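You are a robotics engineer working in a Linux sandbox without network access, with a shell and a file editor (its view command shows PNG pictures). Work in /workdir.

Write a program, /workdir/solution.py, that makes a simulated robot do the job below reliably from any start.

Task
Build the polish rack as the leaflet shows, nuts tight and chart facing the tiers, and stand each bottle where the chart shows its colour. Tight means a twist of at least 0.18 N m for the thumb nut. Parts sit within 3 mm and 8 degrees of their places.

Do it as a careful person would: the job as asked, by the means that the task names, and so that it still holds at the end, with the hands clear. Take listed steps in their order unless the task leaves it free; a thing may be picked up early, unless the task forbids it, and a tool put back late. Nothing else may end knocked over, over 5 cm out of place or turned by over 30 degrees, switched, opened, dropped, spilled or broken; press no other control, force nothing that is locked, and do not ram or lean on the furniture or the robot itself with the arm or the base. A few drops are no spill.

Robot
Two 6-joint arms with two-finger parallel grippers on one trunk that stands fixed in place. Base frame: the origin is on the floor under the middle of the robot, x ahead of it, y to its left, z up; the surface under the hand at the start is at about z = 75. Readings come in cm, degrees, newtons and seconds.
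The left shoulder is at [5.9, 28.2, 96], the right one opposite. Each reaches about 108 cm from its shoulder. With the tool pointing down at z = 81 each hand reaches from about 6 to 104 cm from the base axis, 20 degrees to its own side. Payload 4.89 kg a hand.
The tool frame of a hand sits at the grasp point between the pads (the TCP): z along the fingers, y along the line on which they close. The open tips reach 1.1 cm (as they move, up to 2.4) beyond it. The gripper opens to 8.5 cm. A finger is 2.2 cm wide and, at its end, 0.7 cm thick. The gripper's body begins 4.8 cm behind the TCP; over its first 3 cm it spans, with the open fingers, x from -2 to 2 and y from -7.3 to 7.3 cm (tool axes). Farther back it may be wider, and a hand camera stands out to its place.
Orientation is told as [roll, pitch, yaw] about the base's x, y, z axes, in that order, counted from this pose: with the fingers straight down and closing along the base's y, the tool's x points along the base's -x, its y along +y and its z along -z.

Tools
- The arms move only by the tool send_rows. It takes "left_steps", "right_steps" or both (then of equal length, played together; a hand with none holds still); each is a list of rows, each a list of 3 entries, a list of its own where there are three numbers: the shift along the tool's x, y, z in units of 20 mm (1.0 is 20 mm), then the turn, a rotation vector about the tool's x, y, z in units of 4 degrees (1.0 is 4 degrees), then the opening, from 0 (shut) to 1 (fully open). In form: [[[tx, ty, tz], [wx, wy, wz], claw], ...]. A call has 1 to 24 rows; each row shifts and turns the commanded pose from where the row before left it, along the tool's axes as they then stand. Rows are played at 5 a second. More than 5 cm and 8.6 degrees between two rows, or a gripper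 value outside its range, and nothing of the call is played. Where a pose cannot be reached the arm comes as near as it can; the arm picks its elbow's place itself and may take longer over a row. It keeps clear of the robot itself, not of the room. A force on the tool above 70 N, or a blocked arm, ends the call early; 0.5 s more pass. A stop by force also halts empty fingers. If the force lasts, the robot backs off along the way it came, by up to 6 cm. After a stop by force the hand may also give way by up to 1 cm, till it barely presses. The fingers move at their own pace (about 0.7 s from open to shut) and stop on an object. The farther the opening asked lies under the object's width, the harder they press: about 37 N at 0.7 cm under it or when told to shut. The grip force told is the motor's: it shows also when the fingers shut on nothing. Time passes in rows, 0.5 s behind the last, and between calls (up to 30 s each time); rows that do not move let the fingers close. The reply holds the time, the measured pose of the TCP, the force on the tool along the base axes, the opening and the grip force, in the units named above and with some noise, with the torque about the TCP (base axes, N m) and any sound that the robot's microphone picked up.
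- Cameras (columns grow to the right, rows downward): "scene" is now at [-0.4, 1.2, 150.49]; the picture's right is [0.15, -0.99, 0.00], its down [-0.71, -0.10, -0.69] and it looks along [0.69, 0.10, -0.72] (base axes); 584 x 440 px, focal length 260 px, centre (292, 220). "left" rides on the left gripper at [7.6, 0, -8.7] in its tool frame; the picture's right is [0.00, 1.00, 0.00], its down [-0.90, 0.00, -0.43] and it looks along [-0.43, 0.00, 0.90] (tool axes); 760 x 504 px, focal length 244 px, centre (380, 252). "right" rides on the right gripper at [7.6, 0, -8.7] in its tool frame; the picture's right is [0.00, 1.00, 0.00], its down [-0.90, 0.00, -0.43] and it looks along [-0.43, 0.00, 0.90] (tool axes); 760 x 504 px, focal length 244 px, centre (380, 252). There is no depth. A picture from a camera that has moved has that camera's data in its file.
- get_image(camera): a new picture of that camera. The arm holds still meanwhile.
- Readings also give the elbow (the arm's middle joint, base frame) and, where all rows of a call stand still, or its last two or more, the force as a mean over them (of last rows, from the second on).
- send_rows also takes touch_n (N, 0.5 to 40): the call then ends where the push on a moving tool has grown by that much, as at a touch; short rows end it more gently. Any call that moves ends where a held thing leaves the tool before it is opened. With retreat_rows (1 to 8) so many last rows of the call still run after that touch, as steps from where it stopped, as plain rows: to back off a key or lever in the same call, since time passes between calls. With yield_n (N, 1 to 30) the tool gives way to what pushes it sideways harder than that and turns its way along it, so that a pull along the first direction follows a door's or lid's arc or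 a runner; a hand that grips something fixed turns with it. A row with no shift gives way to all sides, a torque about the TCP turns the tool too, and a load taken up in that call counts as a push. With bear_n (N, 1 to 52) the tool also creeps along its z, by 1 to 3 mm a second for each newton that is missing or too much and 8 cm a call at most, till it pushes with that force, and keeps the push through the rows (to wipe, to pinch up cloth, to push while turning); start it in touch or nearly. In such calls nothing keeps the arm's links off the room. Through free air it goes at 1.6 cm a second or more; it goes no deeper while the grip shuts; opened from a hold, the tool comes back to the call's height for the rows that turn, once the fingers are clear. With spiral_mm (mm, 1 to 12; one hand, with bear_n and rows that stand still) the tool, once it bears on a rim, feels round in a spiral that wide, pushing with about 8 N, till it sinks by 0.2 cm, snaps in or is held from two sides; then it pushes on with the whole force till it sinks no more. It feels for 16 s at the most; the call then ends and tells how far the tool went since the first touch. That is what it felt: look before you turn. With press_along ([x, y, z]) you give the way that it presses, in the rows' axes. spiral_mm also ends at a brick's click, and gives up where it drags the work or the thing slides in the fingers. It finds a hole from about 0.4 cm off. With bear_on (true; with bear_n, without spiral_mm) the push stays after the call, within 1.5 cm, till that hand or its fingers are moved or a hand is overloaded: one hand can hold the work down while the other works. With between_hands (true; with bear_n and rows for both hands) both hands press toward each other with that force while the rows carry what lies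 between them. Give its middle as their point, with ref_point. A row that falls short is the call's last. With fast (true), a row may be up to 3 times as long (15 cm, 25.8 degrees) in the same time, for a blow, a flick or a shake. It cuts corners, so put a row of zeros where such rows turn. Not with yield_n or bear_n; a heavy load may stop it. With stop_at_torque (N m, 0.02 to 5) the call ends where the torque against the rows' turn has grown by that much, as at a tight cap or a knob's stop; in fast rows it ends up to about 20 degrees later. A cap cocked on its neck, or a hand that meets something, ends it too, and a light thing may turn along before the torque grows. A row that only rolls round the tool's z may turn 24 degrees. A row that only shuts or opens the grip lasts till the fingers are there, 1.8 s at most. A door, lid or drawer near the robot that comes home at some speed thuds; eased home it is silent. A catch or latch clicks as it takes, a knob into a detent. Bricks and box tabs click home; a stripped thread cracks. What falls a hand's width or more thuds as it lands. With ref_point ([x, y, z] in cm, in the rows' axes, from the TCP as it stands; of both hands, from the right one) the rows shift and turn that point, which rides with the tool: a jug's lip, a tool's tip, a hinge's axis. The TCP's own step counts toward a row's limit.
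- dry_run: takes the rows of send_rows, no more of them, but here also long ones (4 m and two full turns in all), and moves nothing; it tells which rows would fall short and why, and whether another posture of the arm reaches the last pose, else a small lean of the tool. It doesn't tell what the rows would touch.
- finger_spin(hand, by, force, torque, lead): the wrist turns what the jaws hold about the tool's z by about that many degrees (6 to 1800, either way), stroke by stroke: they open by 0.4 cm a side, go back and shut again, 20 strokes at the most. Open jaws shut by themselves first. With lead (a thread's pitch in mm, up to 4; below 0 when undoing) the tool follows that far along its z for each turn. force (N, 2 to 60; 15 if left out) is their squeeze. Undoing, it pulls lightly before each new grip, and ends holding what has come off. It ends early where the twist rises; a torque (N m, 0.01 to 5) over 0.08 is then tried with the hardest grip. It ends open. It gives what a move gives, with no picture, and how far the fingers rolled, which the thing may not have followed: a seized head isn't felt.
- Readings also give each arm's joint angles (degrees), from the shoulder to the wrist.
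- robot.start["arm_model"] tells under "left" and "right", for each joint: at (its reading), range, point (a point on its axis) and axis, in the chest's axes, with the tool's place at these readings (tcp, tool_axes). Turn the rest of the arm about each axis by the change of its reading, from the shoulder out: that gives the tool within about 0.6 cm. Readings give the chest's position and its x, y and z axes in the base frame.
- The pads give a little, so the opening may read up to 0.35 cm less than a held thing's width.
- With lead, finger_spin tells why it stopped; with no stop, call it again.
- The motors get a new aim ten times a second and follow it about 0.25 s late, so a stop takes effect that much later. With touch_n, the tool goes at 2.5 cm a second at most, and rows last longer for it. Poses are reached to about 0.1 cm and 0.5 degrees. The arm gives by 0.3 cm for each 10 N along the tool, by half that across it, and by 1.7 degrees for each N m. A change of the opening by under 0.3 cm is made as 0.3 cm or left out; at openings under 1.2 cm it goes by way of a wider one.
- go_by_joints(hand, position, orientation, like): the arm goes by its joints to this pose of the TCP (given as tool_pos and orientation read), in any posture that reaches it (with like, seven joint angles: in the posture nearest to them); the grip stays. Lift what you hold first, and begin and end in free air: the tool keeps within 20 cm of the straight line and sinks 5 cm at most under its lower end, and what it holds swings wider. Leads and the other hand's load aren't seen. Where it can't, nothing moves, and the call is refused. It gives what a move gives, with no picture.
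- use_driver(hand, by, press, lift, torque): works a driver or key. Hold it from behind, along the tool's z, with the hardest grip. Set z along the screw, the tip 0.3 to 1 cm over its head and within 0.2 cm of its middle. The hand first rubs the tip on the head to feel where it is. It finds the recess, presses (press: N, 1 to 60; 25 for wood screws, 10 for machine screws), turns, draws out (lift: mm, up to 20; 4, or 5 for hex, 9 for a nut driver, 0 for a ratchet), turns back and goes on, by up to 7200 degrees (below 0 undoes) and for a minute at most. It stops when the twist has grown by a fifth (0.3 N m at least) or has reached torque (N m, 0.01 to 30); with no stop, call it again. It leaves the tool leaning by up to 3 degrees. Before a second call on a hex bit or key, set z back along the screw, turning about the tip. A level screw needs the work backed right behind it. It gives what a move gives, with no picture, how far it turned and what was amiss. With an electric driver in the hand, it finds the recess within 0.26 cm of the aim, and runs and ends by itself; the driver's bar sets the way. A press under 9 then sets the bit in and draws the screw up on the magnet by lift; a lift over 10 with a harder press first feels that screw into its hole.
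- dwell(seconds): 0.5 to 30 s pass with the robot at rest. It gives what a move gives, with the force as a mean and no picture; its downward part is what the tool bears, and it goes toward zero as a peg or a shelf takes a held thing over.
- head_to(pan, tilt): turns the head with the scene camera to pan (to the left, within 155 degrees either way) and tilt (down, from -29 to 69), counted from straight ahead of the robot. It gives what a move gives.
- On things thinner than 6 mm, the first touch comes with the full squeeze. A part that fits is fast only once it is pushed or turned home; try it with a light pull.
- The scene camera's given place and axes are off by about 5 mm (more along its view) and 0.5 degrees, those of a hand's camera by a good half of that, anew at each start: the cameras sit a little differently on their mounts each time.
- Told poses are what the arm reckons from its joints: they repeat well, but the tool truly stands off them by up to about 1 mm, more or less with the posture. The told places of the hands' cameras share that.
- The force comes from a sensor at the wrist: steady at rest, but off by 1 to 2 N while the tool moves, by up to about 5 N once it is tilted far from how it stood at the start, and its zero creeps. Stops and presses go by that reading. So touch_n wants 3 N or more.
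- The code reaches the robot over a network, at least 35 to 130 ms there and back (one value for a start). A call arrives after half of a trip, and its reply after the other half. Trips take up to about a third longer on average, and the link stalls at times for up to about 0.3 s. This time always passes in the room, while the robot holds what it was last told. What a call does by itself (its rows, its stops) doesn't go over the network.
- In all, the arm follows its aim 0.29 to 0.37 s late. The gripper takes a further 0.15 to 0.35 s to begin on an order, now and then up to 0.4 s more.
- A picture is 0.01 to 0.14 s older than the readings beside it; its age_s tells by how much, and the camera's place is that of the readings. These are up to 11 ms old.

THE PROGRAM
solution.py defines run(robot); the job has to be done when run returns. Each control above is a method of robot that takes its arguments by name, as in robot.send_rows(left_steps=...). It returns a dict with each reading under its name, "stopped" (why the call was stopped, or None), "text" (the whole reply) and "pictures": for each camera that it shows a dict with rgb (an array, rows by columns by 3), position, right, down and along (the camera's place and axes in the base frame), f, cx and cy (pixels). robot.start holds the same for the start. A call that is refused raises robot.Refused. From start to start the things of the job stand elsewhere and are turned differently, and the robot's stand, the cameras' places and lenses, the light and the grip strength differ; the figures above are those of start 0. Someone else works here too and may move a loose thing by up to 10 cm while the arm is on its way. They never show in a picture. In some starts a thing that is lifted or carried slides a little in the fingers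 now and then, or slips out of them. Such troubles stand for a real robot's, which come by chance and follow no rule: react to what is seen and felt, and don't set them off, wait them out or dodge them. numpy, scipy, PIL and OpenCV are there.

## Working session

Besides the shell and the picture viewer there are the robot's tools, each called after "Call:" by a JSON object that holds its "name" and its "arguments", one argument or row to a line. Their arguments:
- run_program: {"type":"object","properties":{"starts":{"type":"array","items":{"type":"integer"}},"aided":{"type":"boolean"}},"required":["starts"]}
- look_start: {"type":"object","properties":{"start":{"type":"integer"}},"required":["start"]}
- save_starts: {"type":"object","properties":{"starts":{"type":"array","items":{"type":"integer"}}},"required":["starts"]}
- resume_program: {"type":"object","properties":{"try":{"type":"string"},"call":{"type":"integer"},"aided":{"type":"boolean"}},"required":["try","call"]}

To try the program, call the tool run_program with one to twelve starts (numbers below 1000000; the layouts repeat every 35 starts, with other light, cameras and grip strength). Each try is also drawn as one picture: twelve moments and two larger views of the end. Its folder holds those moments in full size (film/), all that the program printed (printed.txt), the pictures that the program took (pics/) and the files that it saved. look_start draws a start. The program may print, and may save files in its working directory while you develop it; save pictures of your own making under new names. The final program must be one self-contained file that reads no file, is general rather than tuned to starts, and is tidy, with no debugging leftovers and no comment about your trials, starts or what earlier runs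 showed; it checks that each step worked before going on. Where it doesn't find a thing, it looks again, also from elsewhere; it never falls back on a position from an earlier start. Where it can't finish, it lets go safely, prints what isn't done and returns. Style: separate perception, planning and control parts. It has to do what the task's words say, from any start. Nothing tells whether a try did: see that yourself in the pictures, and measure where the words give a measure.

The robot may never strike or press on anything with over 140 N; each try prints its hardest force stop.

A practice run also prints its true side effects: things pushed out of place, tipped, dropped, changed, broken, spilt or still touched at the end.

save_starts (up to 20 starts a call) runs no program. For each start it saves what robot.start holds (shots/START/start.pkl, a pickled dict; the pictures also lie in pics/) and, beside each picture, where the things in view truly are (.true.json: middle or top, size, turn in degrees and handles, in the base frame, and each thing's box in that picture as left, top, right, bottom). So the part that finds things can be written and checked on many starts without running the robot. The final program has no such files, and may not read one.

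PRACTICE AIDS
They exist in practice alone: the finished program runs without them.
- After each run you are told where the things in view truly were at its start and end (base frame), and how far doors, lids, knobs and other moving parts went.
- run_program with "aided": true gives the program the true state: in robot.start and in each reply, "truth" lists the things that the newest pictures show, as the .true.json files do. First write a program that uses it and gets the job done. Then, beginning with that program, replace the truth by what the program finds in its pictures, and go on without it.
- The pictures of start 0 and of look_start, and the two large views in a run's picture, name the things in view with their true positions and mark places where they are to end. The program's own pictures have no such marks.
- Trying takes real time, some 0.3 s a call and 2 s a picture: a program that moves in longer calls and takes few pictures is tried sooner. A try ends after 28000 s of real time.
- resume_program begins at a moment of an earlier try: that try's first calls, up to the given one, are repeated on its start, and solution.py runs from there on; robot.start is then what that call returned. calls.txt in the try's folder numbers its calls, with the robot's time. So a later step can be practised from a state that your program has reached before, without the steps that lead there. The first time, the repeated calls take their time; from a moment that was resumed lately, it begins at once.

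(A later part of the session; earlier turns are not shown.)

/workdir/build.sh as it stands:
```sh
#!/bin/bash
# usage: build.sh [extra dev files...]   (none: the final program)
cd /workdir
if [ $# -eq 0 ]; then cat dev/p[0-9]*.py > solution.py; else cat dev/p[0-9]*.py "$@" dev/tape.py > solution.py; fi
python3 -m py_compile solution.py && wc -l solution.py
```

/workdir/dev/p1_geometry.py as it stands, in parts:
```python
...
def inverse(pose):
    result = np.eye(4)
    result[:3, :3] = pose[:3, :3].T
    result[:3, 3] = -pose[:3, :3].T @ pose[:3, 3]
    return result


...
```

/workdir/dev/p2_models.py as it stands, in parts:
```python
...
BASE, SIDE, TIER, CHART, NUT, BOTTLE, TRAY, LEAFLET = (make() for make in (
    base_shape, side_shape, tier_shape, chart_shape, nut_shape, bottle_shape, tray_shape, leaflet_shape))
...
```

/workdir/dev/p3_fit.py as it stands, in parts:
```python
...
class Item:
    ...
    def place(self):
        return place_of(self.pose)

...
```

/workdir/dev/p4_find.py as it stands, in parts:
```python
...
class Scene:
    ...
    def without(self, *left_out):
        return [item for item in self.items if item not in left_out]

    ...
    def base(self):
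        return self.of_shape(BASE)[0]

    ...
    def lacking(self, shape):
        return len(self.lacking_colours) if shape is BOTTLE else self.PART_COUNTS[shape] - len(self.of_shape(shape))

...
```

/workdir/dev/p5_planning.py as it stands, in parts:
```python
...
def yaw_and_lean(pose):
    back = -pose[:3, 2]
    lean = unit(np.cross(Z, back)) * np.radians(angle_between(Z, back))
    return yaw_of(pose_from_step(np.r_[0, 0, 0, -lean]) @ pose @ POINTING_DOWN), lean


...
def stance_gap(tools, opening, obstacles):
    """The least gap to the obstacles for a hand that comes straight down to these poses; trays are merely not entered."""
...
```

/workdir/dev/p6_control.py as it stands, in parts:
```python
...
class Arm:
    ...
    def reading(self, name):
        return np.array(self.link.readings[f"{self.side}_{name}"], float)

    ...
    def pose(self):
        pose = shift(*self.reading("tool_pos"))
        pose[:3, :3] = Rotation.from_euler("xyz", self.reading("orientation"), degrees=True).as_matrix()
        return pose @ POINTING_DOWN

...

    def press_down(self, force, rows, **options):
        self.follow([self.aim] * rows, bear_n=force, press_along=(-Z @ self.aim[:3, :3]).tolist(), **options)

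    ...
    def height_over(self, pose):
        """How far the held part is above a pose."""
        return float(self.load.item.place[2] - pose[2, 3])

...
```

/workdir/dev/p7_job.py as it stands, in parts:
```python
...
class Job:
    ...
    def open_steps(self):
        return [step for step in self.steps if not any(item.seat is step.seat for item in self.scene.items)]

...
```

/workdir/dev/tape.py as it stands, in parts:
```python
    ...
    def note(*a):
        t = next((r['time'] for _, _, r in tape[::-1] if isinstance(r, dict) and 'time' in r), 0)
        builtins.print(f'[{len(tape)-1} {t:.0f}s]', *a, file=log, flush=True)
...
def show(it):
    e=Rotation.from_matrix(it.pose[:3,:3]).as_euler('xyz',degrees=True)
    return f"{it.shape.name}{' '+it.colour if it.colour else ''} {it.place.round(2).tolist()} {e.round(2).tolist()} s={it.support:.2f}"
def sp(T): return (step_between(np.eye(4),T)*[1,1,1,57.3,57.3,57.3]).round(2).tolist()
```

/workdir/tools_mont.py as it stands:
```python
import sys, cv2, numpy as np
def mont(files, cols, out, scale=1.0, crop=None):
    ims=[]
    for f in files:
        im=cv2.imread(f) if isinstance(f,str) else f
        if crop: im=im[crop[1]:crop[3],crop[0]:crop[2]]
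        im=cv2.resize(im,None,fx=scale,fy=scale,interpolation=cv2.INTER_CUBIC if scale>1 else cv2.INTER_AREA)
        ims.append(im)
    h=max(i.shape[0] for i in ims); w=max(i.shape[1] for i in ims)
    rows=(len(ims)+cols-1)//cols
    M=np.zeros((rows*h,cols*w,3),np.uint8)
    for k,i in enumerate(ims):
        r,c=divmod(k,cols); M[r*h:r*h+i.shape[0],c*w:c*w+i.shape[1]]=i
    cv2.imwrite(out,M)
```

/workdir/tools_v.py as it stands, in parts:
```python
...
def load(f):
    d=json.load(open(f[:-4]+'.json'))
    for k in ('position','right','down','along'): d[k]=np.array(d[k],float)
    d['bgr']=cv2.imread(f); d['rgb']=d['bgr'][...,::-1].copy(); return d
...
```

```bash
cd /workdir && cat dev/p7_job.py dev/tape.py
```

```text
# =============================================================================
# The job
# =============================================================================

@dataclass(eq=False)
class Step:
    """A part to be built in, with its seat in the base's axes."""
    name: str
    shape: Shape
    seat: np.ndarray
    colour: str = ""


# How far above its seat a part enters, and the push in newtons that sends it home.
JOINTS = {SIDE: (TONGUE_DEPTH, 20), TIER: (PEG_HEIGHT, 20), CHART: (2.1, 15), NUT: (NUT_ON_STUD, 0),
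          BOTTLE: (SOCKET_DEPTH, 0)}


def leaflet_steps(colours):
    """The leaflet's steps in their order; the colours are the chart's, in rows from the bottom."""
    tier_places = [np.array([x, 0, z + 0.1]) for x, z in zip(PEG_XS, STEP_HEIGHTS)]
    chart_place = np.array([STUD_X, 0, STEP_HEIGHTS[-1] + 0.1])
    ends = {"right": -HALF_SPAN, "left": HALF_SPAN}
    steps = [Step(f"{end} side", SIDE, shift(0, y, 0.05)) for end, y in ends.items()]
    steps += [Step(f"{row} tier", TIER, shift(*place)) for row, place in zip(("bottom", "middle", "top"), tier_places)]
    steps += [Step("chart", CHART, shift(*chart_place))]
    steps += [Step(f"{end} nut", NUT, shift(*chart_place + (0, y, BAR_HEIGHT))) for end, y in ends.items()]
    steps += [Step(f"{colour} bottle", BOTTLE, shift(*place + (0, y, TIER_HEIGHT - SOCKET_DEPTH)), colour)
              for place, row in zip(tier_places[::-1], colours[::-1]) for y, colour in zip(SOCKET_YS[::-1], row[::-1])]
    return steps


class Job:
    """Surveys the table, works through the leaflet and checks the result."""

    ATTEMPTS = 8
    WORK_CENTRE = (62.0, 4.0)
    # Lookouts are (x, y, height, yaw) about a centre, for the left arm; the right arm's are their mirror images.
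    FIRST_LOOKOUTS = [[(2, 24, 33, 0)], [(14, 22, 34, 0), (-6, 30, 33, -60)], [(4, 46, 36, 0), (-10, 22, 36, 0)]]
    SURVEY_LOOKOUTS = [(0, 8, 27, 90), (0, 4, 27, -90), (0, 22, 27, -90), (0, 40, 29, -90), (2, 36, 29, 0), (-4, 20, 27, 0)]
    NEAR_LOOKOUTS = [[(0, -9, 25, 0), (0, 9, 25, 0), (11, 0, 25, 0)],
                     [(-8, 0, 27, -80), (6, -8, 24, 70), (-8, 12, 27, 0)]]
    WIDE_LOOKOUTS = [(-8, 12, 34, 0), (-8, 34, 34, 0), (-8, 56, 34, 0), (14, 56, 34, 0), (14, 34, 34, 0), (14, 10, 36, 0)]

    def __init__(self, robot):
        self.link = Link(robot)
        self.left, self.right = self.arms = Arm(self.link, "left"), Arm(self.link, "right")
        self.scene = Scene()
        self.steps = []
        self.last_loss = np.array(self.WORK_CENTRE)

    # ---- looking

    def look_from(self, arm, poses):
        """The views from those of the poses that the arm can get to."""
        obstacles, views = self.scene.without(arm.load and arm.load.item), []
        for pose in poses:
            pose = lifted_clear(pose, arm.opening, obstacles, arm.load_points, gap=3.0)
            if can_reach(arm.kinematics, arm.joints, arm.aim, pose, obstacles):
                arm.travel(pose, obstacles)
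                views.append(arm.look())
                if arm.load:
                    views[-1].hide(arm.load.item.points)
        return views

    def look_around(self, arm, centre, places):
        return self.look_from(arm, lookouts(centre, places, arm.side))

    def survey(self):
        """Finds the base, tunes the cameras on it, finds all other things and reads the chart."""
        scene = self.scene
        views = [arm.view_of(self.link.readings["pictures"][arm.side]) for arm in self.arms]
        for places in self.FIRST_LOOKOUTS:
            views += [view for arm in self.arms for view in self.look_around(arm, self.WORK_CENTRE, places)]
            balance_colours(views, Area(self.WORK_CENTRE, 14, 45))
            scene.items = find_parts(BASE, RESTS[BASE], 1, views, Area(self.WORK_CENTRE, 26, 34), [])
            if scene.items:
                break
        else:
            raise Setback("the base is not to be found")
        for arm in self.arms:
            self.clear_for(arm)
            views += self.look_around(arm, scene.base.place, self.SURVEY_LOOKOUTS)
        area = Area(scene.base.place, 26, 54)
        balance_colours(views, Area(scene.base.place + 3 * X, 16, 50))
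        for shapes in ((TIER, CHART), (TIER, CHART, SIDE, BOTTLE, NUT)):
            for arm in self.arms:
                calibrate(arm.mount, views, scene.base, scene.without(scene.base))
            for item in scene.items:
                refine(item, views, scene.items)
            scene.find_lacking(views, area, shapes)
        fixtures = [find_tray(scene.of_shape(TIER), views), find_tray(scene.of_shape(BOTTLE), views),
                    find_leaflet([view for view in views if view.mount is self.right.mount])]
        scene.items += filter(None, fixtures)
        self.face_rack()
        self.steps = leaflet_steps(self.chart_colours(views))

    def face_rack(self):
        """The base fits either way round; the tiers are to face the robot, or else the bottles."""
        base = self.scene.base
        if base.pose[:3, 0] @ heading(45) < 0:
            base.pose = base.pose @ turn(Z, 180)
        base.seat = np.eye(4)

    def chart_colours(self, views):
        for reach in (7, 12, 4):
            chart = self.locate(CHART)
            colours = read_chart(chart, views, self.scene.items)
            if colours:
                return colours
            yaws = yaw_of(chart.pose) + np.array([0, 180])
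            views = self.look_from(self.arm_near(chart.place), [tool_pose(chart.place + 20 * Z - reach * heading(yaw), yaw) for yaw in yaws])
            refine(chart, views, self.scene.items)
            face_print(chart, views, self.scene.items)
        raise Setback("the chart cannot be read")

    def search(self, centre, is_found, arm=None):
        """Looks around the centre and then over the whole table, till the views show what is sought."""
        arm, views = arm or self.arm_near(centre), []
        for places, reach in zip(self.NEAR_LOOKOUTS, (18, 28)):
            views += self.look_around(arm, centre, places)
            if views and is_found(views, Area(centre, reach, reach)):
                return True
        centre = self.scene.base.place
        for arm in [arm] if arm.load else self.arms:
            self.clear_for(arm)
            views += self.look_around(arm, centre, self.WIDE_LOOKOUTS)
        return is_found(views, Area(centre, 34, 70))

    def locate(self, shape, colour=""):
        """The loose part of this kind that is nearest to the rack; it is searched for where none is known."""
        def is_found(views, area):
            self.scene.forget_unseen(views)
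            self.scene.find_lacking(views, area)
            return bool(self.scene.loose(shape, colour))

        if not self.scene.loose(shape, colour) and not self.search(self.last_loss, is_found):
            raise Unfinished(f"the {Item(shape, np.eye(4), colour)} is not to be found")
        return min(self.scene.loose(shape, colour), key=lambda item: distance(item.pose, self.scene.base.pose))

    def lose(self, item):
        self.scene.items.remove(item)
        self.last_loss = item.middle

    # ---- sharing the room between the arms

    def park(self, arm):
        x, y, _ = self.scene.base.place
        rest = tool_pose((x - 10, y + (46 if arm is self.left else -46), TABLE_Z + 34), 0)
        if distance(arm.aim, rest) > 2:
            arm.travel(rest, self.scene.items)

    def clear_for(self, arm):
        self.park(self.right if arm is self.left else self.left)

    def arms_by_nearness(self, place):
        return self.arms if place[1] > self.scene.base.place[1] else self.arms[::-1]

    def arm_near(self, place):
        arm = self.arms_by_nearness(place)[0]
        self.clear_for(arm)
        return arm

    # ---- moving one part

    def plan(self, item, goals, least_gap, swing=0):
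        """An arm and a transfer that bring the item to one of the goals; None if there is none."""
        for arm in self.arms_by_nearness(item.middle):
            transfer = plan_transfer(arm, item, goals, self.scene.without(item), least_gap, swing)
            if transfer:
                return arm, transfer
        return None

    def pick(self, arm, item, transfer, wary):
        """Looks at the item from close by and takes it; if wary, its neighbours have to be in their places too."""
        scene, grasp = self.scene, transfer.grasp
        item.pose, views = transfer.start, []
        self.clear_for(arm)
        for offset in ((-2, 4, -12), (0, 0, -5.5)):
            arm.travel(lifted_clear(item.pose @ grasp.tool @ shift(*offset), grasp.opening, scene.items), scene.items, grasp.opening)
            views.append(arm.look())
        if not scene.confirm(item, views):
            self.lose(item)
            raise Setback(f"the {item} is not where it was")
        moved = [other for other in scene.unseen(views) if wary and distance(other.pose, item.pose) < 20]
        for other in moved:
            self.lose(other)
        if moved:
            self.search(self.last_loss, scene.find_lacking, arm)
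            raise Setback(f"the {moved[0]} is not where it was")
        tool = item.pose @ grasp.tool
        arm.travel(raised(tool, arm.aim[2, 3] - tool[2, 3]), scene.items)
        arm.take(item, grasp)

    def measure_load(self, arm, view):
        load = arm.load
        fit_held(load.item, view, self.scene.items)
        if load.item.support < 0.3:
            raise Setback(f"the {load.item} does not sit in the fingers as it should")
        load.hold = inverse(view.tool) @ load.item.pose

    def hover(self, arm, pose, entry):
        """Holds the load over a pose and looks at it."""
        obstacles = self.scene.without(arm.load.item)
        tool = raised(pose, entry + 2.5) @ inverse(arm.load.hold)
        arm.travel(lifted_clear(tool, arm.opening, obstacles, arm.load_points, gap=0.2), obstacles)
        view = arm.look()
        self.measure_load(arm, view)
        return view

    def line_up(self, arm, seat):
        """Measures the load and the rack from just over the seat; returns where the seat then is."""
        scene = self.scene
        for _ in range(3):
            before = scene.base.pose @ seat
            if not scene.track_rack([self.hover(arm, before, JOINTS[arm.load.item.shape][0])]):
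                arm.rise(10)
                if not self.search(scene.base.place, scene.find_rack, arm):
                    raise Unfinished("the rack is not to be found")
            elif distance(before, scene.base.pose @ seat) < 0.8:
                goal = scene.base.pose @ seat
                if stance_gap([goal @ inverse(arm.load.hold)], arm.opening, scene.without(arm.load.item)) < -0.2:
                    raise Setback(f"the {arm.load.item} has slid too far in the fingers")
                return goal
        raise Setback("the rack is not where it was")

    def fit_in(self, arm, seat):
        """Puts the held part into its seat and lets go."""
        item = arm.load.item
        entry, push = JOINTS[item.shape]
        for _ in range(3):
            goal = self.line_up(arm, seat)
            if not arm.insert(goal, entry, push):
                view = arm.look()
                self.measure_load(arm, view)
                if not self.scene.track_rack([view]) or not is_seated(item, self.scene.base.pose @ seat):
                    arm.rise(entry + 1.5, spacing=0.7)
                    continue
            arm.let_go()
            return
        raise Setback(f"the {item} does not go into its place")

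    def screw_on(self, arm, seat):
        """Starts the held nut on its stud, turns it down and tightens it."""
        nut, grasp = arm.load.item, arm.load.grasp
        for _ in range(3):
            goal = self.line_up(arm, seat @ turn(Z, NUT_SWING)) @ turn(Z, -NUT_SWING)
            if arm.start_nut(goal):
                break
            arm.rise(2, spacing=0.7)
        else:
            raise Setback("the nut does not go on its stud")
        arm.load = None
        try:
            arm.screw_down(level_pose(nut.place, yaw_of(goal)) @ grasp.tool, grasp.width)
        finally:
            arm.set_opening(grasp.opening)
            arm.rise(5)

    def put_down(self, arm, pose):
        """Stands the held part on the tray or table and lets go."""
        item = arm.load.item
        self.hover(arm, pose, 0.0)
        arm.lower_to(pose, 0.4, beyond=0.5)
        if arm.height_over(pose) > 0.6:
            arm.rise(3)
            raise Setback(f"something is in the way of the {item}")
        item.pose = pose
        arm.let_go()

    def spare_places(self, item):
        trays = sorted(self.scene.of_shape(TRAY), key=lambda tray: tray.place[1])
        return [spot for tray in trays[:1] for spot in free_spots(tray, self.scene.items)]

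    def set_aside(self, bottle, least_gap):
        """Stands a bottle on a free place of the tray; returns whether there is a way to do so."""
        planned = self.plan(bottle, self.spare_places(bottle), least_gap)
        if planned:
            arm, transfer = planned
            self.pick(arm, bottle, transfer, wary=False)
            self.put_down(arm, transfer.goal)
        return bool(planned)

    def make_room(self, item, least_gap):
        """Stands the item up if it is a fallen bottle, or else moves a bottle that crowds it."""
        bottles = [other for other in self.scene.of_shape(BOTTLE) if other.seat is None]
        crowding = [other for other in bottles if other is not item and gap_to(other, item.points) < 5]
        crowding.sort(key=lambda other: gap_to(other, item.points))
        fallen = [item] if item in bottles and tilt_of(item.pose) > 10 else []
        return any(self.set_aside(bottle, least_gap) for bottle in fallen + crowding)

    def attempt(self, step, wary):
        """One go at a step; it may end with no more than having made room."""
        scene = self.scene
        item = self.locate(step.shape, step.colour)
        for bottle in scene.on_base():
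            if bottle is not item and any(self.set_aside(bottle, gap) for gap in (0.2, -0.3)):
                return
        for least_gap in (0.2, -0.3):
            planned = self.plan(item, [scene.base.pose @ step.seat], least_gap, NUT_SWING * (step.shape is NUT))
            if planned:
                break
            if self.make_room(item, least_gap):
                return
        else:
            self.lose(item)
            raise Setback(f"there is no way to take the {item}")
        arm, transfer = planned
        seat = inverse(scene.base.pose) @ transfer.goal
        self.pick(arm, item, transfer, wary)
        if step.shape is NUT:
            self.screw_on(arm, seat)
        else:
            self.fit_in(arm, seat)
        self.check_built(arm, item, step)

    def check_built(self, arm, item, step):
        """Looks whether the item that the arm has let go of sits in its seat."""
        scene = self.scene
        item.pose = scene.base.pose @ step.seat
        views = [arm.look()]
        scene.track_rack(views)
        item.pose = scene.base.pose @ step.seat
        if (sighting(item, views[0], scene.items) or 0) < 0.45:
            views += self.look_around(arm, item.place, self.NEAR_LOOKOUTS[0])
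            scene.track_rack(views)
            if not scene.confirm(item, views):
                self.lose(item)
                raise Setback(f"the {item} has not stayed in its place")
            if not is_seated(item, scene.base.pose @ step.seat):
                raise Setback(f"the {item} does not sit in its place")
        item.seat = step.seat
        scene.put_rack(scene.base.pose)

    def recover(self):
        """Leaves the hands empty after a setback."""
        for arm in self.arms:
            load = arm.load
            if load and arm.holds:
                fallen = load.item.shape is BOTTLE and tilt_of(load.origin) > 10
                for pose in self.spare_places(load.item) * fallen + [load.origin]:
                    try:
                        self.put_down(arm, pose)
                        break
                    except Setback:
                        if not arm.holds:
                            break
            if arm.load:
                self.lose(load.item)
                arm.let_go(rise=3)

    # ---- the whole

    def open_steps(self):
        return [step for step in self.steps if not any(item.seat is step.seat for item in self.scene.items)]

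    def carry_out(self, step):
        for number in range(self.ATTEMPTS):
            try:
                self.attempt(step, wary=number < 2)
            except Setback as setback:
                print(f"{step.name}: {setback}")
                self.recover()
            if step not in self.open_steps():
                return
        raise Unfinished(f"the {step.name} could not be put in its place")

    def inspect(self):
        """Looks at the finished rack from its front; what does not show in its seat counts as not built in."""
        scene = self.scene
        base, arm = scene.base, self.arm_near(scene.base.place)
        views = self.look_from(arm, [base.pose @ shift(-3, y, 28) @ POINTING_DOWN for y in (-7, 7)])
        if not scene.track_rack(views) and not self.search(base.place, scene.find_rack, arm):
            raise Unfinished("the rack is not to be found")
        for item in scene.unseen(views, built=True):
            self.lose(item)

    def work(self):
        self.survey()
        for _ in range(3):
            for step in self.open_steps():
                self.carry_out(step)
            self.inspect()
            if not self.open_steps():
                return

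    def withdraw(self):
        self.recover()
        for arm in self.arms if self.scene.of_shape(BASE) else ():
            self.park(arm)


class Unfinished(Exception):
    """The job cannot go on."""


def is_seated(item, seat):
    turned = angle_between(item.pose[:3, 2], seat[:3, 2])
    if item.shape not in (NUT, BOTTLE):
        turned = min(turn_between(item.pose, pose) for pose in like_poses(item.shape, seat))
    return distance(item.pose, seat) < 0.3 and turned < 6


def run(robot):
    job = Job(robot)
    for stage in (job.work, job.withdraw):
        try:
            stage()
        except (Setback, Unfinished) as reason:
            print(f"Stopped: {reason}.")
    left_open = [step.name for step in job.open_steps()] if job.steps else ["the whole job"]
    print("Not done: " + ", ".join(left_open) if left_open else "The rack is built and all bottles stand in their places.")


# ---- development only: record replies for offline replay
_run = run
def run(robot):
    import pickle, traceback
    tape = []
    def strip(reply):
        r = dict(reply)
        r['pictures'] = {c: {k: (v if k != 'rgb' else int(np.asarray(v, np.int64).sum())) for k, v in p.items()} for c, p in reply.get('pictures', {}).items()}
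        return r
    class Rec:
        start = robot.start
        Refused = robot.Refused
        def __getattr__(self, name):
            def f(**kw):
                try: r = getattr(robot, name)(**kw)
                except robot.Refused as e:
                    tape.append((name, kw, str(e))); raise
                tape.append((name, kw, strip(r))); return r
            return f
    tape.append(('start', {}, strip(robot.start)))
    log = open('log.txt', 'w')
    import builtins
    def note(*a):
        t = next((r['time'] for _, _, r in tape[::-1] if isinstance(r, dict) and 'time' in r), 0)
        builtins.print(f'[{len(tape)-1} {t:.0f}s]', *a, file=log, flush=True)
    globals()['note'] = note
    try: _run(Rec())
    except Exception: note(traceback.format_exc()); print(traceback.format_exc()[-600:])
    finally: pickle.dump(tape, open('tape.pkl', 'wb'))
def show(it):
    e=Rotation.from_matrix(it.pose[:3,:3]).as_euler('xyz',degrees=True)
    return f"{it.shape.name}{' '+it.colour if it.colour else ''} {it.place.round(2).tolist()} {e.round(2).tolist()} s={it.support:.2f}"
def sp(T): return (step_between(np.eye(4),T)*[1,1,1,57.3,57.3,57.3]).round(2).tolist()
```

```bash
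cd /workdir && cat devlib.py tmp/fake.py tmp/t6.py; cat tmp/a.txt tmp/b.txt; ls runs runs/011*
```

```text
import glob, json, pickle, sys, os, time
for _f in sorted(glob.glob('/workdir/dev/p[0-9]*.py')): exec(compile(open(_f).read(),_f,'exec'))
import tools_v
from tools_mont import mont
def file_view(f, mount, opening=8.5):
    d=tools_v.load(f)
    cam=pose_from_axes(d['position'],d['right'],d['down'],d['along'])
    v=View(d,mount,None if 'scene' in f else cam@inverse(CAMERA_IN_TOOL),opening); v.file=f
    return v
def overlay(view, items, zoom=2, blockers=(), crop=True, mask=False, pad=15):
    im=np.clip(view.rgb[...,::-1],0,255).astype(np.uint8).copy()
    if mask: im[view.open==0]=im[view.open==0]//2+np.array([0,0,90],np.uint8)
    im=cv2.resize(im,None,fx=zoom,fy=zoom,interpolation=cv2.INTER_CUBIC); al=[]
    for it in items:
        _,P,N,r=visible_edges(view,it,[*items,*blockers])
        if not len(P): continue
        uv=view.project(P)[0]; o,s=search_edges(view,uv,N,r,2); al.append(uv)
        for p,oo,ss in zip(uv,o,s):
            c=(0,255,0) if ss>2.5 and abs(oo)<1 else (0,0,255)
            cv2.circle(im,tuple(np.round(((p+0.5)*zoom-0.5)*16).astype(int).tolist()),14,c,-1,cv2.LINE_AA,4)
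    if crop and al:
        al=np.concatenate(al); lo=np.maximum((al.min(0)-pad)*zoom,0).astype(int); hi=((al.max(0)+pad)*zoom).astype(int)
        im=im[lo[1]:hi[1],lo[0]:hi[0]]
    return im
def show(it):
    e=Rotation.from_matrix(it.pose[:3,:3]).as_euler('xyz',degrees=True)
    return f"{it.shape.name}{' '+it.colour if it.colour else ''} {it.place.round(2).tolist()} {e.round(2).tolist()} s={it.support:.2f}"
def fitto(ims,w=620,h=460):
    return [cv2.resize(i,None,fx=min(w/i.shape[1],h/i.shape[0]),fy=min(w/i.shape[1],h/i.shape[0]),interpolation=cv2.INTER_AREA) for i in ims]
def measure(items, views, maker, params, rounds=10, free=FREE, blockers=()):
    """params: list of (global name, index or None). returns after printing"""
    G=globals()
    def get(p):
        v=G[p[0]]; return v if p[1] is None else (v[p[1]] if not isinstance(p[1],tuple) else v[p[1][0]][p[1][1]])
    def put(p,x):
        if p[1] is None: G[p[0]]=x
        elif isinstance(p[1],tuple): v=[list(r) for r in G[p[0]]]; v[p[1][0]][p[1][1]]=x; G[p[0]]=v
        else: v=list(G[p[0]]); v[p[1]]=x; G[p[0]]=tuple(v)
    def alledges(sh,eye): return np.concatenate([sh.edges,*(lathe_outline(*l,eye) for l in sh.lathes)])
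    for r in range(rounds):
        reach=[8,6,5,4,3,3][r] if r<6 else 2
        sh=maker()
        for it in items: it.shape=sh
        alts=[]
        for p in params:
            x=get(p); put(p,x+1e-4); alts.append(maker()); put(p,x)
        n=len(params)+6*len(items); A=np.eye(n)*1.0; b=np.zeros(n)
        for k,it in enumerate(items):
            A[len(params)+6*k:len(params)+6*k+6,len(params)+6*k:len(params)+6*k+6]+=np.diag(1/free**2)
            for v in views:
                num,P,N,ris=visible_edges(v,it,[*items,*blockers])
                if len(P)<6: continue
                uv=v.project(P)[0]; o,s=search_edges(v,uv,N,ris,reach)
                w=np.clip((s-1.5)/10,0,1)/(1+(o/(0.25*reach))**2)
                J=np.zeros((len(P),n)); J[:,len(params)+6*k:len(params)+6*k+6]=edge_slopes(v,it,P,N)[:,:6]
                eye=transform(inverse(it.pose),v.eye); n0=len(alledges(sh,eye))
                for j,a in enumerate(alts):
                    E=alledges(a,eye)
                    if len(E)==n0: J[:,j]=((v.project(transform(it.pose,E[num,0]))[0]-uv)*N).sum(1)/1e-4
                A+=J.T@(J*w[:,None]); b+=J.T@(w*o)
        d=np.linalg.solve(A,b)
        for p,x in zip(params,d): put(p,get(p)+x)
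        for k,it in enumerate(items): it.pose=it.pose@pose_from_step(d[len(params)+6*k:][:6])
    print({f'{p[0]}{"" if p[1] is None else p[1]}':round(float(get(p)),3) for p in params})
    fit(items,views,[free]*len(items),FINE,blockers)
    for i in items: print('  ',show(i))

def truth_of(n):
    T={}
    for c in ('scene','left','right'):
        d=json.load(open(f'/workdir/shots/{n%35}/pics/000_{c}.true.json'))
        for t in (d if isinstance(d,list) else d['things']): T[(t['name'],tuple(t['centre']))]=t
    return list(T.values())
def survey_views(n,pat='/workdir/runs/012_start%d/pics/*.png'):
    M={'left':Mount(),'right':Mount()}
    V=[]
    for f in sorted(glob.glob(pat%n)):
        if 'scene' in f: continue
        s='left' if 'left' in f else 'right'; v=file_view(f,M[s]); v.side=s; V.append(v)
    return V,M
SURV=[1,3,10,11,14,17,22,29,31,32]
CN='red orange yellow green teal blue purple pink black'.split()
def true_bottles(n):
    for c in ('scene','right','left'):
        d=json.load(open(f'/workdir/shots/{n%35}/pics/000_{c}.true.json'))
        b=[t for t in (d if isinstance(d,list) else d['things']) if 'polish bottle' in t['name']]
        if len(b)==9: return dict(zip(CN,b))
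    return None
exec(open('/workdir/devlib.py').read())
import types
SH={s.name:s for s in (BASE,SIDE,TIER,CHART,NUT,BOTTLE,TRAY,LEAFLET)}
class Fake:
    class Refused(Exception): pass
    def __init__(s,n):
        s.start=pickle.load(open(f'/workdir/shots/{n}/start.pkl','rb')); s.t=0; s.calls=0; s.pics=0; s.width=None; s.strokes=0; s.tw=0
        s.arms={k:Arm(Link(s),k) for k in ('left','right')}; s.P={k:a.pose for k,a in s.arms.items()}; s.J={k:a.joints for k,a in s.arms.items()}; s.O={'left':8.5,'right':8.5}
    def get_image(s,camera): s.pics+=1; s.t+=0.1; return {'pictures':{camera:None}}
    def send_rows(s,**kw):
        k='left' if 'left_steps' in kw else 'right'; rows=kw[k+'_steps']; assert 1<=len(rows)<=24; s.calls+=1; stopped=None; s.t+=0.6
        for t,w,o in rows:
            t=np.array(t)*2; w=np.array(w)*4
            assert np.linalg.norm(t)<=5 and (np.linalg.norm(w)<=8.6 or (np.abs(w[:2]).max()<1e-3 and abs(w[2])<=24 and np.abs(t[:2]).max()<1e-3)),(t,w)
            assert 0<=o<=1
            s.P[k]=s.P[k]@pose_from_step(np.r_[t,np.radians(w)]); j=s.arms[k].kinematics.solve(s.P[k],s.J[k])
            if j is None: print('  IK FAIL',k,s.P[k][:3,3])
            else: s.J[k]=j
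            s.t+=max(0.2,np.linalg.norm(t)/2.5*('touch_n' in kw))+0.6*(abs(o*8.5-s.O[k])>0.01 and not t.any() and np.abs(w).max()<1e-3); s.O[k]=o*8.5
        if 'stop_at_torque' in kw:
            s.strokes+=1; s.tw=0
            if s.strokes%26==0: stopped='torque'; s.tw=1e-9
        elif s.tw and len(rows)==3: s.tw+=0.08
        R=(s.P[k]@POINTING_DOWN)[:3,:3]; ja=np.array(s.start[k+'_joint angles'],float); ja[s.arms[k].kinematics.moving]=s.J[k]
        return {'stopped':stopped,k+'_tool_pos':s.P[k][:3,3],k+'_orientation':Rotation.from_matrix(R).as_euler('xyz',degrees=True),k+'_joint angles':ja,k+'_gripper_width':max(s.O[k],s.width or 0),k+'_ft_torque':[0,0,s.tw]}
Arm.view_of=lambda self,p: types.SimpleNamespace(tool=self.pose,hide=lambda p:0)
Scene.confirm=lambda *a:True; Scene.unseen=lambda *a,**k:[]; Scene.track_rack=lambda *a:True
def fit_held(item,*a): item.support=1
sighting=lambda *a:1
_take=Arm.take
def take(self,item,grasp): self.link.robot.width=grasp.width; _take(self,item,grasp)
Arm.take=take
_plan=Job.plan
def plan(self,item,goals,gap,swing=0):
    t=time.time(); r=_plan(self,item,goals,gap,swing); obs=self.scene.without(item)
    if r:
        a,T=r; o=[]
        for p in (T.start,T.goal):
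            tool=p@T.grasp.tool; y,l=yaw_and_lean(tool); o.append(f'yaw {y:.0f} lean {np.degrees(np.linalg.norm(l)):.0f} gap {stance_gap([tool],T.grasp.opening,obs):.1f}')
        if VERB or T.grasp.cost>0.35 or len(goals)>1: print(f'  {item} tilt {tilt_of(item.pose):.0f} {"ASIDE " if len(goals)>1 else ""}{a.side} c={T.grasp.cost:.1f} w={T.grasp.width:.1f}',o,f'{time.time()-t:.1f}s')
    else: print(f'  {item} NO PLAN gap {gap} goals {len(goals)} {time.time()-t:.1f}s')
    return r
Job.plan=plan
VERB='-v' in sys.argv
for n in [int(a) for a in sys.argv[1:] if a!='-v'] or SURV:
    def survey(self):
        self.scene.items=[Item(SH[a],p,c) for a,p,c in pickle.load(open(f'/workdir/tmp/scene{n}.pkl','rb'))]
        for arm in self.arms:
            self.clear_for(arm); assert len(self.look_around(arm,self.scene.base.place,self.SURVEY_LOOKOUTS))==6
        self.face_rack(); self.steps=leaflet_steps([CN[:3],CN[3:6],CN[6:]])
    Job.survey=survey
    print('layout',n); t0=time.time(); f=Fake(n); run(f); print(f'  robot {f.t:.0f}s calls {f.calls} pics {f.pics} cpu {time.time()-t0:.0f}s',flush=True)
exec(open('/workdir/devlib.py').read())
names={BASE:'slotted rack base',TIER:'bottle tier',SIDE:'stepped side',CHART:'colour chart'}
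for n in [int(a) for a in sys.argv[1:]] or SURV:
    t0=time.time(); tt=[]
    def lap(): tt.append(round(time.time()-t0-sum(tt)))
    V,M=survey_views(n); T=truth_of(n); balance_colours(V,Area((62,6),14,45))
    S=Scene(); S.items=find_parts(BASE,RESTS[BASE],1,V,Area((62,5),22,25),[]); lap()
    A=Area(S.base.place,26,54)
    for m in M.values(): calibrate(m,V,S.base,[])
    refine(S.base,V,[]); lap()
    S.find_lacking(V,A,(TIER,CHART)); lap()
    for m in M.values(): calibrate(m,V,S.base,S.items[1:])
    for i in S.items: refine(i,V,S.items)
    lap()
    S.find_lacking(V,A); TB=true_bottles(n); lap(); K=S.items
    tr=[find_tray([i for i in K if i.shape in sh],V) for sh in ((TIER,),(BOTTLE,CHART,NUT))]; lap()
    print(n,tt,len(K),S.lacking_colours,[f'{i} {credit(i,V,K):.2f}' for i in K if credit(i,V,K)<0.6])
    o=[]
    for i in K:
        if i.shape is BOTTLE: t=TB[i.colour]
        elif i.shape is NUT:
            if abs(i.place[2]-75.9)>.01: o.append(f'nut z{i.place[2]:.2f}')
            continue
        else: t=min([t for t in T if t['name']==names[i.shape]],key=lambda t:np.linalg.norm(i.middle-t['centre']))
        e=np.linalg.norm(i.middle-t['centre']); dt=tilt_of(i.pose)-t['tilt']
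        if e>0.2 or abs(dt)>2: o.append(f"{i} e={e:.2f} {tilt_of(i.pose):.0f}/{t['tilt']}")
    ch=[i for i in K if i.shape is CHART][0]
    print('   ',o,read_chart(ch,V,K)==[CN[:3],CN[3:6],CN[6:]],[t and (transform(inverse(ch.pose),t.place)[:2].round(1).tolist(),round(yaw_of(t.pose)-yaw_of(ch.pose))%180) for t in tr],flush=True)
    lf=find_leaflet([v for v in V if v.side=='right'])
    pickle.dump([(i.shape.name,i.pose,i.colour) for i in [*K,*tr,lf] if i],open(f'/workdir/tmp/scene{n}.pkl','wb'))
1 [2, 1, 10, 2, 16, 6] 18 [] ['nut 0.55']
    ['side e=0.20 0/0', 'yellow bottle e=0.23 57/55', 'blue bottle e=0.23 93/92', 'purple bottle e=0.20 76/75'] True [([-69.2, 1.3], 93), ([-12.3, 0.1], 90)]
3 [2, 1, 9, 2, 17, 5] 18 [] []
    ['purple bottle e=0.07 94/92'] True [([-69.3, -1.6], 90), ([-12.3, 0.0], 90)]
10 [2, 1, 10, 2, 16, 6] 18 [] ['nut 0.57']
    ['purple bottle e=0.21 46/46'] True [([-69.1, -1.2], 87), ([-15.9, -0.1], 90)]
11 [2, 1, 10, 2, 17, 5] 18 [] ['orange bottle 0.52', 'blue bottle 0.60']
    [] True [([-70.3, 1.4], 87), ([-12.3, 0.1], 90)]
14 [2, 1, 9, 2, 18, 6] 18 [] ['yellow bottle 0.58']
    ['chart e=0.21 0/0', 'yellow bottle e=0.21 47/46', 'green bottle e=0.20 0/0'] True [([-68.8, -3.4], 93), ([-12.4, -0.0], 90)]
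17 [2, 1, 10, 2, 15, 6] 18 [] ['nut 0.54']
    [] True [([-68.8, -4.8], 93), ([-12.2, 0.1], 90)]
22 [2, 1, 10, 1, 17, 5] 18 [] ['nut 0.55']
    ['side e=0.20 0/0'] True [([-73.3, 7.2], 80), ([-12.3, -0.1], 89)]
29 [2, 1, 10, 1, 17, 5] 18 [] ['nut 0.54']
    [] True [([-70.2, -0.8], 90), ([-12.3, -0.0], 90)]
31 [2, 1, 10, 2, 18, 5] 18 [] ['nut 0.53']
    [] True [([-76.1, -1.7], 84), ([-12.3, 0.0], 90)]
32 [2, 0, 10, 2, 18, 6] 18 [] []
    [] True [([-69.2, -1.7], 96), ([-12.2, 0.1], 90)]
runs:
003_start0
004_start1
005_start0
006_start0
007_start0
008_start0
009_start0
010_start0
011_start0
012_start1
012_start10
012_start11
012_start14
012_start17
012_start22
012_start29
012_start3
012_start31
012_start32

runs/011_start0:
calls.txt
film
film.png
log.txt
pics
printed.txt
solution.py
tape.pkl
```

```bash
cd /workdir && cat > dev/elog.py <<'EOF'


# ---- development only: logging
def _wrap(cls, name, before=None, after=None):
    import time as _t
    holder = globals() if cls is None else None
    f = holder[name] if cls is None else getattr(cls, name)
    def g(*a, **k):
        if before:
            try: m = before(*a, **k); m and note(f'>{name}', m)
            except Exception as e: note('logerr', name, repr(e))
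        t0 = _t.process_time()
        try: r = f(*a, **k)
        except (Setback, Unfinished) as e:
            if not getattr(e, 'logged', 0): note(f'!!{name}', e); e.logged = 1
            raise
        if after:
            try: m = after(r, *a, **k); dt = _t.process_time() - t0; m and note(f' {name}', m, f'cpu{dt:.0f}' if dt > 2 else '')
            except Exception as e: note('logerr', name, repr(e))
        return r
    if cls is None: holder[name] = g
    else: setattr(cls, name, g)
def _F(a): return f"F{a.reading('ft_force').round(1).tolist()} M{a.reading('ft_torque').round(2).tolist()} o{a.opening:.2f}"
def _plan(r, job, item, goals, gap, swing=0):
    if not r: return f'{item} NO PLAN gap {gap} goals {len(goals)}'
    a, T = r; o = []
    for p in (T.start, T.goal):
        tool = p @ T.grasp.tool; y, l = yaw_and_lean(tool)
        o.append(f'yaw {y:.0f} lean {np.degrees(np.linalg.norm(l)):.0f} gap {stance_gap([tool], T.grasp.opening, job.scene.without(item)):.1f}')
    return f'{show(item)} {"ASIDE " if len(goals) > 1 else ""}{a.side} c={T.grasp.cost:.1f} w={T.grasp.width:.1f} {o}'
def _dump(job):
    import pickle
    _dump.n = getattr(_dump, 'n', [])
    _dump.n.append(dict(call=note.count(), items=[(i.shape.name, i.pose, i.colour, i.seat) for i in job.scene.items],
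                        mounts=[(a.mount.error, a.mount.table_tone) for a in job.arms], steps=[(s.name, s.shape.name, s.seat, s.colour) for s in job.steps]))
    pickle.dump(_dump.n, open('states.pkl', 'wb'))
_wrap(Job, 'survey', after=lambda r, j: '\n    '.join([str([sp(a.mount.error) for a in j.arms]), *map(show, j.scene.items)]))
_wrap(Job, 'attempt', before=lambda j, s, *a, **k: (_dump(j), f'===== {s.name}')[1])
_wrap(Job, 'plan', after=_plan)
_wrap(Job, 'search', before=lambda j, c, *a, **k: str(np.round(c, 1)), after=lambda r, *a, **k: str(r))
_wrap(Job, 'lose', before=lambda j, i: show(i))
_wrap(Job, 'recover', before=lambda j: '.')
_wrap(Job, 'inspect', before=lambda j: (_dump(j), '.')[1], after=lambda r, j: str([s.name for s in j.open_steps()]))
_wrap(Job, 'measure_load', after=lambda r, j, a, v: f'slip {sp(a.load.grasp.tool @ a.load.hold)} s={a.load.item.support:.2f} {_F(a)}')
_wrap(Arm, 'take', after=lambda r, a, i, g: _F(a))
_wrap(Arm, 'lower_to', after=lambda r, a, p, *x, **k: f'h={a.height_over(p):.2f} {_F(a)}')
_wrap(Arm, 'press_down', after=lambda r, a, *x, **k: f'{x} {k} z={a.load.item.place[2]:.2f} {_F(a)}')
_wrap(Arm, 'insert', after=lambda r, a, s, *x: f'{r} off {sp(inverse(s) @ a.load.item.pose)}')
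_wrap(Arm, 'start_nut', after=lambda r, a, s: f'{r} off {sp(inverse(s) @ a.load.item.pose)}')
_wrap(Arm, 'tighten', after=lambda r, a, *x: f'{r:.3f} z={a.pose[2, 3]:.2f} {_F(a)}')
_wrap(Arm, 'follow', after=lambda r, a, *x, **k: r and f'STOP {r[:70]} {_F(a)}')
_wrap(Scene, 'confirm', before=lambda s, i, v: (setattr(i, 'was', i.pose), None)[1], after=lambda r, s, i, v: f'{r} {show(i)} moved {sp(inverse(i.was) @ i.pose)}')
_wrap(Scene, 'track_rack', before=lambda s, v: (setattr(s, 'was', s.base.pose), None)[1], after=lambda r, s, v: f'{r} {sp(inverse(s.was) @ s.base.pose)}')
_wrap(Scene, 'find_lacking', after=lambda r, s, *a, **k: f'{r} lacking {[(h.name, s.lacking(h)) for h in (TIER, CHART, SIDE, BOTTLE, NUT) if s.lacking(h)]}')
_wrap(None, 'sighting', after=lambda r, i, *a: r is not None and (r < 0.45 or sys._getframe(2).f_code.co_name == 'check_built') and f'{i} {r:.2f}')
import sys
EOF
python3 - <<'EOF'
import re
p='/workdir/dev/tape.py'; s=open(p).read()
s=s.replace("    globals()['note'] = note\n","    note.count = lambda: len(tape) - 1\n    globals()['note'] = note\n")
open(p,'w').write(s)
EOF
./build.sh dev/elog.py; cat runs/011_start0/calls.txt | head -5; ls runs/011_start0/pics | head
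```

```text
2232 solution.py
1 1.4 s send_rows
2 3.1 s send_rows
3 3.3 s get_image
4 6.6 s send_rows
5 6.8 s get_image
283_right.json
283_right.png
298_right.json
298_right.png
301_right.json
301_right.png
317_right.json
317_right.png
319_right.json
319_right.png
```

Call:
{"name": "run_program", "arguments": {
  "starts": [0,2,4,5]
}}

```text
start 0: the program ran to its end; ended at 657 s after 335 calls; force stops 0; side effects: none; picture: runs/013_start0/film.png
truly, at the start (base frame, cm): slotted rack base middle [62.8, 10.5, 75.8], turned -91.0 degrees; stepped side middle [67.0, 53.1, 84.4], turned -94.0 degrees; stepped side middle [66.7, 48.6, 84.4], turned -94.0 degrees; bottle tier middle [66.3, 42.7, 76.9], turned -5.0 degrees; bottle tier middle [65.8, 35.4, 76.9], turned -4.0 degrees; bottle tier middle [65.3, 28.1, 76.9], turned -3.0 degrees; gel polish bottle middle [57.9, -24.7, 79.5], turned -156.0 degrees; gel polish bottle middle [56.4, -7.5, 79.5], turned -132.0 degrees; gel polish bottle middle [71.6, -11.2, 79.5], turned -141.0 degrees; gel polish bottle middle [57.2, -18.5, 79.5], turned -172.0 degrees; gel polish bottle middle [69.5, -4.9, 79.5], turned -23.0 degrees; gel polish bottle middle [61.5, -12.7, 79.5], turned -98.0 degrees; gel polish bottle middle [52.4, -12.9, 79.5], turned 59.0 degrees; gel polish bottle middle [68.1, -18.9, 79.5], turned -74.0 degrees; gel polish bottle middle [61.5, -6.5, 79.5], turned -110.0 degrees; colour chart middle [61.5, -30.7, 81.1], turned 180.0 degrees
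truly, at the end (base frame, cm): slotted rack base middle [62.9, 10.6, 75.8], turned -92.0 degrees; stepped side middle [63.2, 18.9, 83.6], turned -92.0 degrees; stepped side middle [62.7, 2.3, 83.6], turned -92.0 degrees; bottle tier middle [61.6, 10.6, 82.4], turned 88.0 degrees; bottle tier middle [66.2, 10.4, 85.6], turned 88.0 degrees; bottle tier middle [57.0, 10.8, 79.2], turned 88.0 degrees; gel polish bottle middle [57.9, -24.7, 79.5], turned -156.0 degrees; gel polish bottle middle [56.4, -7.5, 79.5], turned -132.0 degrees; gel polish bottle middle [71.6, -11.2, 79.5], turned -141.0 degrees; gel polish bottle middle [57.2, -18.5, 79.5], turned -172.0 degrees; gel polish bottle middle [69.5, -4.9, 79.5], turned -23.0 degrees; gel polish bottle middle [61.5, -12.7, 79.5], turned -98.0 degrees; gel polish bottle middle [52.4, -12.9, 79.5], turned 59.0 degrees; gel polish bottle middle [68.1, -18.9, 79.5], turned -74.0 degrees; gel polish bottle middle [61.5, -6.5, 79.5], turned -110.0 degrees; colour chart middle [69.8, 10.4, 94.8], turned -92.0 degrees
middle tier: the fingers did not shut on the tier
middle tier: the tier is not where it was
left nut: the right hand has no clear way
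left nut: the right hand has no clear way
left nut: the right hand has no clear way
left nut: the right hand has no clear way
left nut: the right hand has no clear way
left nut: the right hand has no clear way
left nut: the right hand has no clear way
left nut: the right hand has no clear way
Stopped: the left nut could not be put in its place.
Not done: left nut, black bottle, pink bottle, purple bottle, blue bottle, teal bottle, green bottle, yellow bottle, orange bottle, red bottle

start 2: the program ran to its end; ended at 619 s after 293 calls; force stops 0; side effects: none; picture: runs/013_start2/film.png
truly, at the start (base frame, cm): slotted rack base middle [69.5, 5.0, 75.8], turned -90.0 degrees; stepped side middle [63.7, 46.3, 84.4], turned -87.0 degrees; stepped side middle [63.9, 41.8, 84.4], turned -87.0 degrees; bottle tier middle [64.2, 35.9, 76.9], turned 2.0 degrees; bottle tier middle [64.6, 28.6, 76.9], turned 3.0 degrees; bottle tier middle [71.4, 21.2, 76.9], turned 178.0 degrees; gel polish bottle middle [56.8, -30.4, 79.5], turned -49.0 degrees; gel polish bottle middle [49.3, -13.9, 76.4], turned 72.0 degrees; gel polish bottle middle [73.1, -17.7, 79.5], turned -86.0 degrees; gel polish bottle middle [63.1, -23.9, 79.5], turned 78.0 degrees; gel polish bottle middle [71.8, -11.8, 79.5], turned -136.0 degrees; gel polish bottle middle [66.5, -17.7, 79.5], turned -98.0 degrees; gel polish bottle middle [59.9, -17.7, 79.5], turned -86.0 degrees; gel polish bottle middle [74.3, -25.2, 79.5], turned 119.0 degrees; gel polish bottle middle [65.1, -11.4, 79.5], turned 147.0 degrees; colour chart middle [66.5, -35.7, 81.1], turned 180.0 degrees
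truly, at the end (base frame, cm): slotted rack base middle [69.6, 5.0, 75.8], turned -90.0 degrees; stepped side middle [69.6, 13.3, 83.6], turned -90.0 degrees; stepped side middle [69.7, -3.3, 83.6], turned -90.0 degrees; bottle tier middle [72.9, 4.9, 85.6], turned 90.0 degrees; bottle tier middle [68.3, 5.0, 82.4], turned 90.0 degrees; bottle tier middle [63.7, 5.0, 79.2], turned 90.0 degrees; gel polish bottle middle [56.8, -30.4, 79.5], turned -49.0 degrees; gel polish bottle middle [49.3, -13.9, 76.4], turned 72.0 degrees; gel polish bottle middle [73.1, -17.7, 79.5], turned -86.0 degrees; gel polish bottle middle [63.1, -23.9, 79.5], turned 78.0 degrees; gel polish bottle middle [71.8, -11.8, 79.5], turned -136.0 degrees; gel polish bottle middle [66.5, -17.7, 79.5], turned -98.0 degrees; gel polish bottle middle [59.9, -17.7, 79.5], turned -86.0 degrees; gel polish bottle middle [74.3, -25.2, 79.5], turned 119.0 degrees; gel polish bottle middle [65.1, -11.4, 79.5], turned 147.0 degrees; colour chart middle [76.6, 4.9, 94.8], turned -90.0 degrees
left nut: the nut is not where it was
left nut: the nut is not where it was
left nut: the nut is not where it was
left nut: the nut is not where it was
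left nut: the nut is not where it was
left nut: the nut is not where it was
left nut: the nut is not where it was
left nut: the nut is not where it was
Stopped: the left nut could not be put in its place.
Not done: left nut, black bottle, pink bottle, purple bottle, blue bottle, teal bottle, green bottle, yellow bottle, orange bottle, red bottle

start 4: the program ran to its end; ended at 968 s after 538 calls; force stops 0; side effects: none; picture: runs/013_start4/film.png
truly, at the start (base frame, cm): slotted rack base middle [69.3, 5.0, 75.8], turned -91.0 degrees; stepped side middle [68.9, 48.4, 84.4], turned -101.0 degrees; stepped side middle [68.1, 43.9, 84.4], turned -101.0 degrees; bottle tier middle [67.0, 38.1, 76.9], turned -12.0 degrees; bottle tier middle [65.6, 31.0, 76.9], turned -11.0 degrees; bottle tier middle [57.0, 24.7, 76.9], turned 170.0 degrees; gel polish bottle middle [65.1, -25.1, 79.5], turned -11.0 degrees; gel polish bottle middle [59.2, -11.2, 79.5], turned -97.0 degrees; gel polish bottle middle [55.5, -17.0, 79.5], turned 47.0 degrees; gel polish bottle middle [66.5, -30.4, 79.5], turned -61.0 degrees; gel polish bottle middle [55.8, -24.8, 79.5], turned -58.0 degrees; gel polish bottle middle [65.9, -17.3, 79.5], turned -97.0 degrees; gel polish bottle middle [55.9, -30.7, 79.5], turned -21.0 degrees; gel polish bottle middle [73.6, -24.0, 79.5], turned -109.0 degrees; gel polish bottle middle [71.1, -15.9, 79.5], turned 99.0 degrees; colour chart middle [66.1, -35.3, 81.1], turned -179.0 degrees
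truly, at the end (base frame, cm): slotted rack base middle [69.4, 5.2, 75.8], turned -92.0 degrees; stepped side middle [69.8, 13.4, 83.6], turned -92.0 degrees; stepped side middle [69.2, -3.1, 83.6], turned -92.0 degrees; bottle tier middle [72.7, 5.0, 85.6], turned 88.0 degrees; bottle tier middle [68.1, 5.2, 82.4], turned 88.0 degrees; bottle tier middle [63.5, 5.3, 79.2], turned -92.0 degrees; gel polish bottle middle [65.1, -25.1, 79.5], turned -11.0 degrees; gel polish bottle middle [59.2, -11.2, 79.5], turned -97.0 degrees; gel polish bottle middle [55.5, -17.0, 79.5], turned 47.0 degrees; gel polish bottle middle [60.8, -20.7, 79.5], turned -61.0 degrees; gel polish bottle middle [55.8, -24.8, 79.5], turned -58.0 degrees; gel polish bottle middle [65.9, -17.3, 79.5], turned -97.0 degrees; gel polish bottle middle [55.9, -30.7, 79.5], turned -21.0 degrees; gel polish bottle middle [62.5, -31.3, 79.5], turned -109.0 degrees; gel polish bottle middle [71.1, -15.9, 79.5], turned 99.0 degrees; colour chart middle [76.4, 4.9, 94.8], turned -92.0 degrees
left nut: there is no way to take the nut
left nut: there is no way to take the nut
left nut: there is no way to take the nut
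left nut: there is no way to take the nut
left nut: there is no way to take the nut
left nut: there is no way to take the nut
Stopped: the left nut could not be put in its place.
Not done: left nut, black bottle, pink bottle, purple bottle, blue bottle, teal bottle, green bottle, yellow bottle, orange bottle, red bottle

start 5: the program ran to its end; ended at 1134 s after 488 calls; force stops 0; side effects: none; picture: runs/013_start5/film.png
truly, at the start (base frame, cm): slotted rack base middle [59.8, 10.6, 75.8], turned -4.0 degrees; stepped side middle [64.4, 50.3, 84.4], turned -91.0 degrees; stepped side middle [64.4, 45.8, 84.4], turned -91.0 degrees; bottle tier middle [64.3, 39.9, 76.9], turned -2.0 degrees; bottle tier middle [64.2, 32.6, 76.9], turned -1.0 degrees; bottle tier middle [57.0, 26.3, 76.9], turned -2.0 degrees; gel polish bottle middle [68.9, -23.0, 79.5], turned 128.0 degrees; gel polish bottle middle [55.0, -5.2, 79.5], turned -96.0 degrees; gel polish bottle middle [68.4, -11.0, 79.5], turned -84.0 degrees; gel polish bottle middle [61.9, -18.8, 79.5], turned -67.0 degrees; gel polish bottle middle [68.2, -4.8, 79.5], turned -108.0 degrees; gel polish bottle middle [61.8, -11.2, 79.5], turned -96.0 degrees; gel polish bottle middle [55.2, -11.4, 79.5], turned -84.0 degrees; gel polish bottle middle [70.9, -15.7, 79.5], turned -22.0 degrees; gel polish bottle middle [61.6, -5.0, 79.5], turned -108.0 degrees; colour chart middle [62.3, -29.2, 81.1], turned -178.0 degrees
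truly, at the end (base frame, cm): slotted rack base middle [59.7, 11.0, 75.8], turned -4.0 degrees; stepped side middle [51.5, 11.7, 83.6], turned -4.0 degrees; stepped side middle [68.0, 10.4, 83.6], turned -4.0 degrees; bottle tier middle [60.0, 14.2, 85.6], turned -5.0 degrees; bottle tier middle [59.6, 9.7, 82.4], turned -4.0 degrees; bottle tier middle [59.3, 5.1, 79.2], turned -4.0 degrees; gel polish bottle middle [54.7, 5.6, 82.4], turned -149.0 degrees; gel polish bottle middle [59.3, 5.0, 82.4], turned -14.0 degrees; gel polish bottle middle [63.9, 4.9, 82.4], turned 7.0 degrees; gel polish bottle middle [54.9, 10.0, 85.6], turned 23.0 degrees; gel polish bottle middle [59.7, 9.8, 85.6], turned -20.0 degrees; gel polish bottle middle [64.2, 9.5, 85.6], turned -12.0 degrees; gel polish bottle middle [55.3, 14.7, 88.8], turned 6.0 degrees; gel polish bottle middle [59.9, 14.3, 88.8], turned 97.0 degrees; gel polish bottle middle [64.5, 13.9, 88.8], turned -23.0 degrees; colour chart middle [60.2, 17.9, 94.8], turned -4.0 degrees
orange bottle: the orange bottle does not go into its place
The rack is built and all bottles stand in their places.
```

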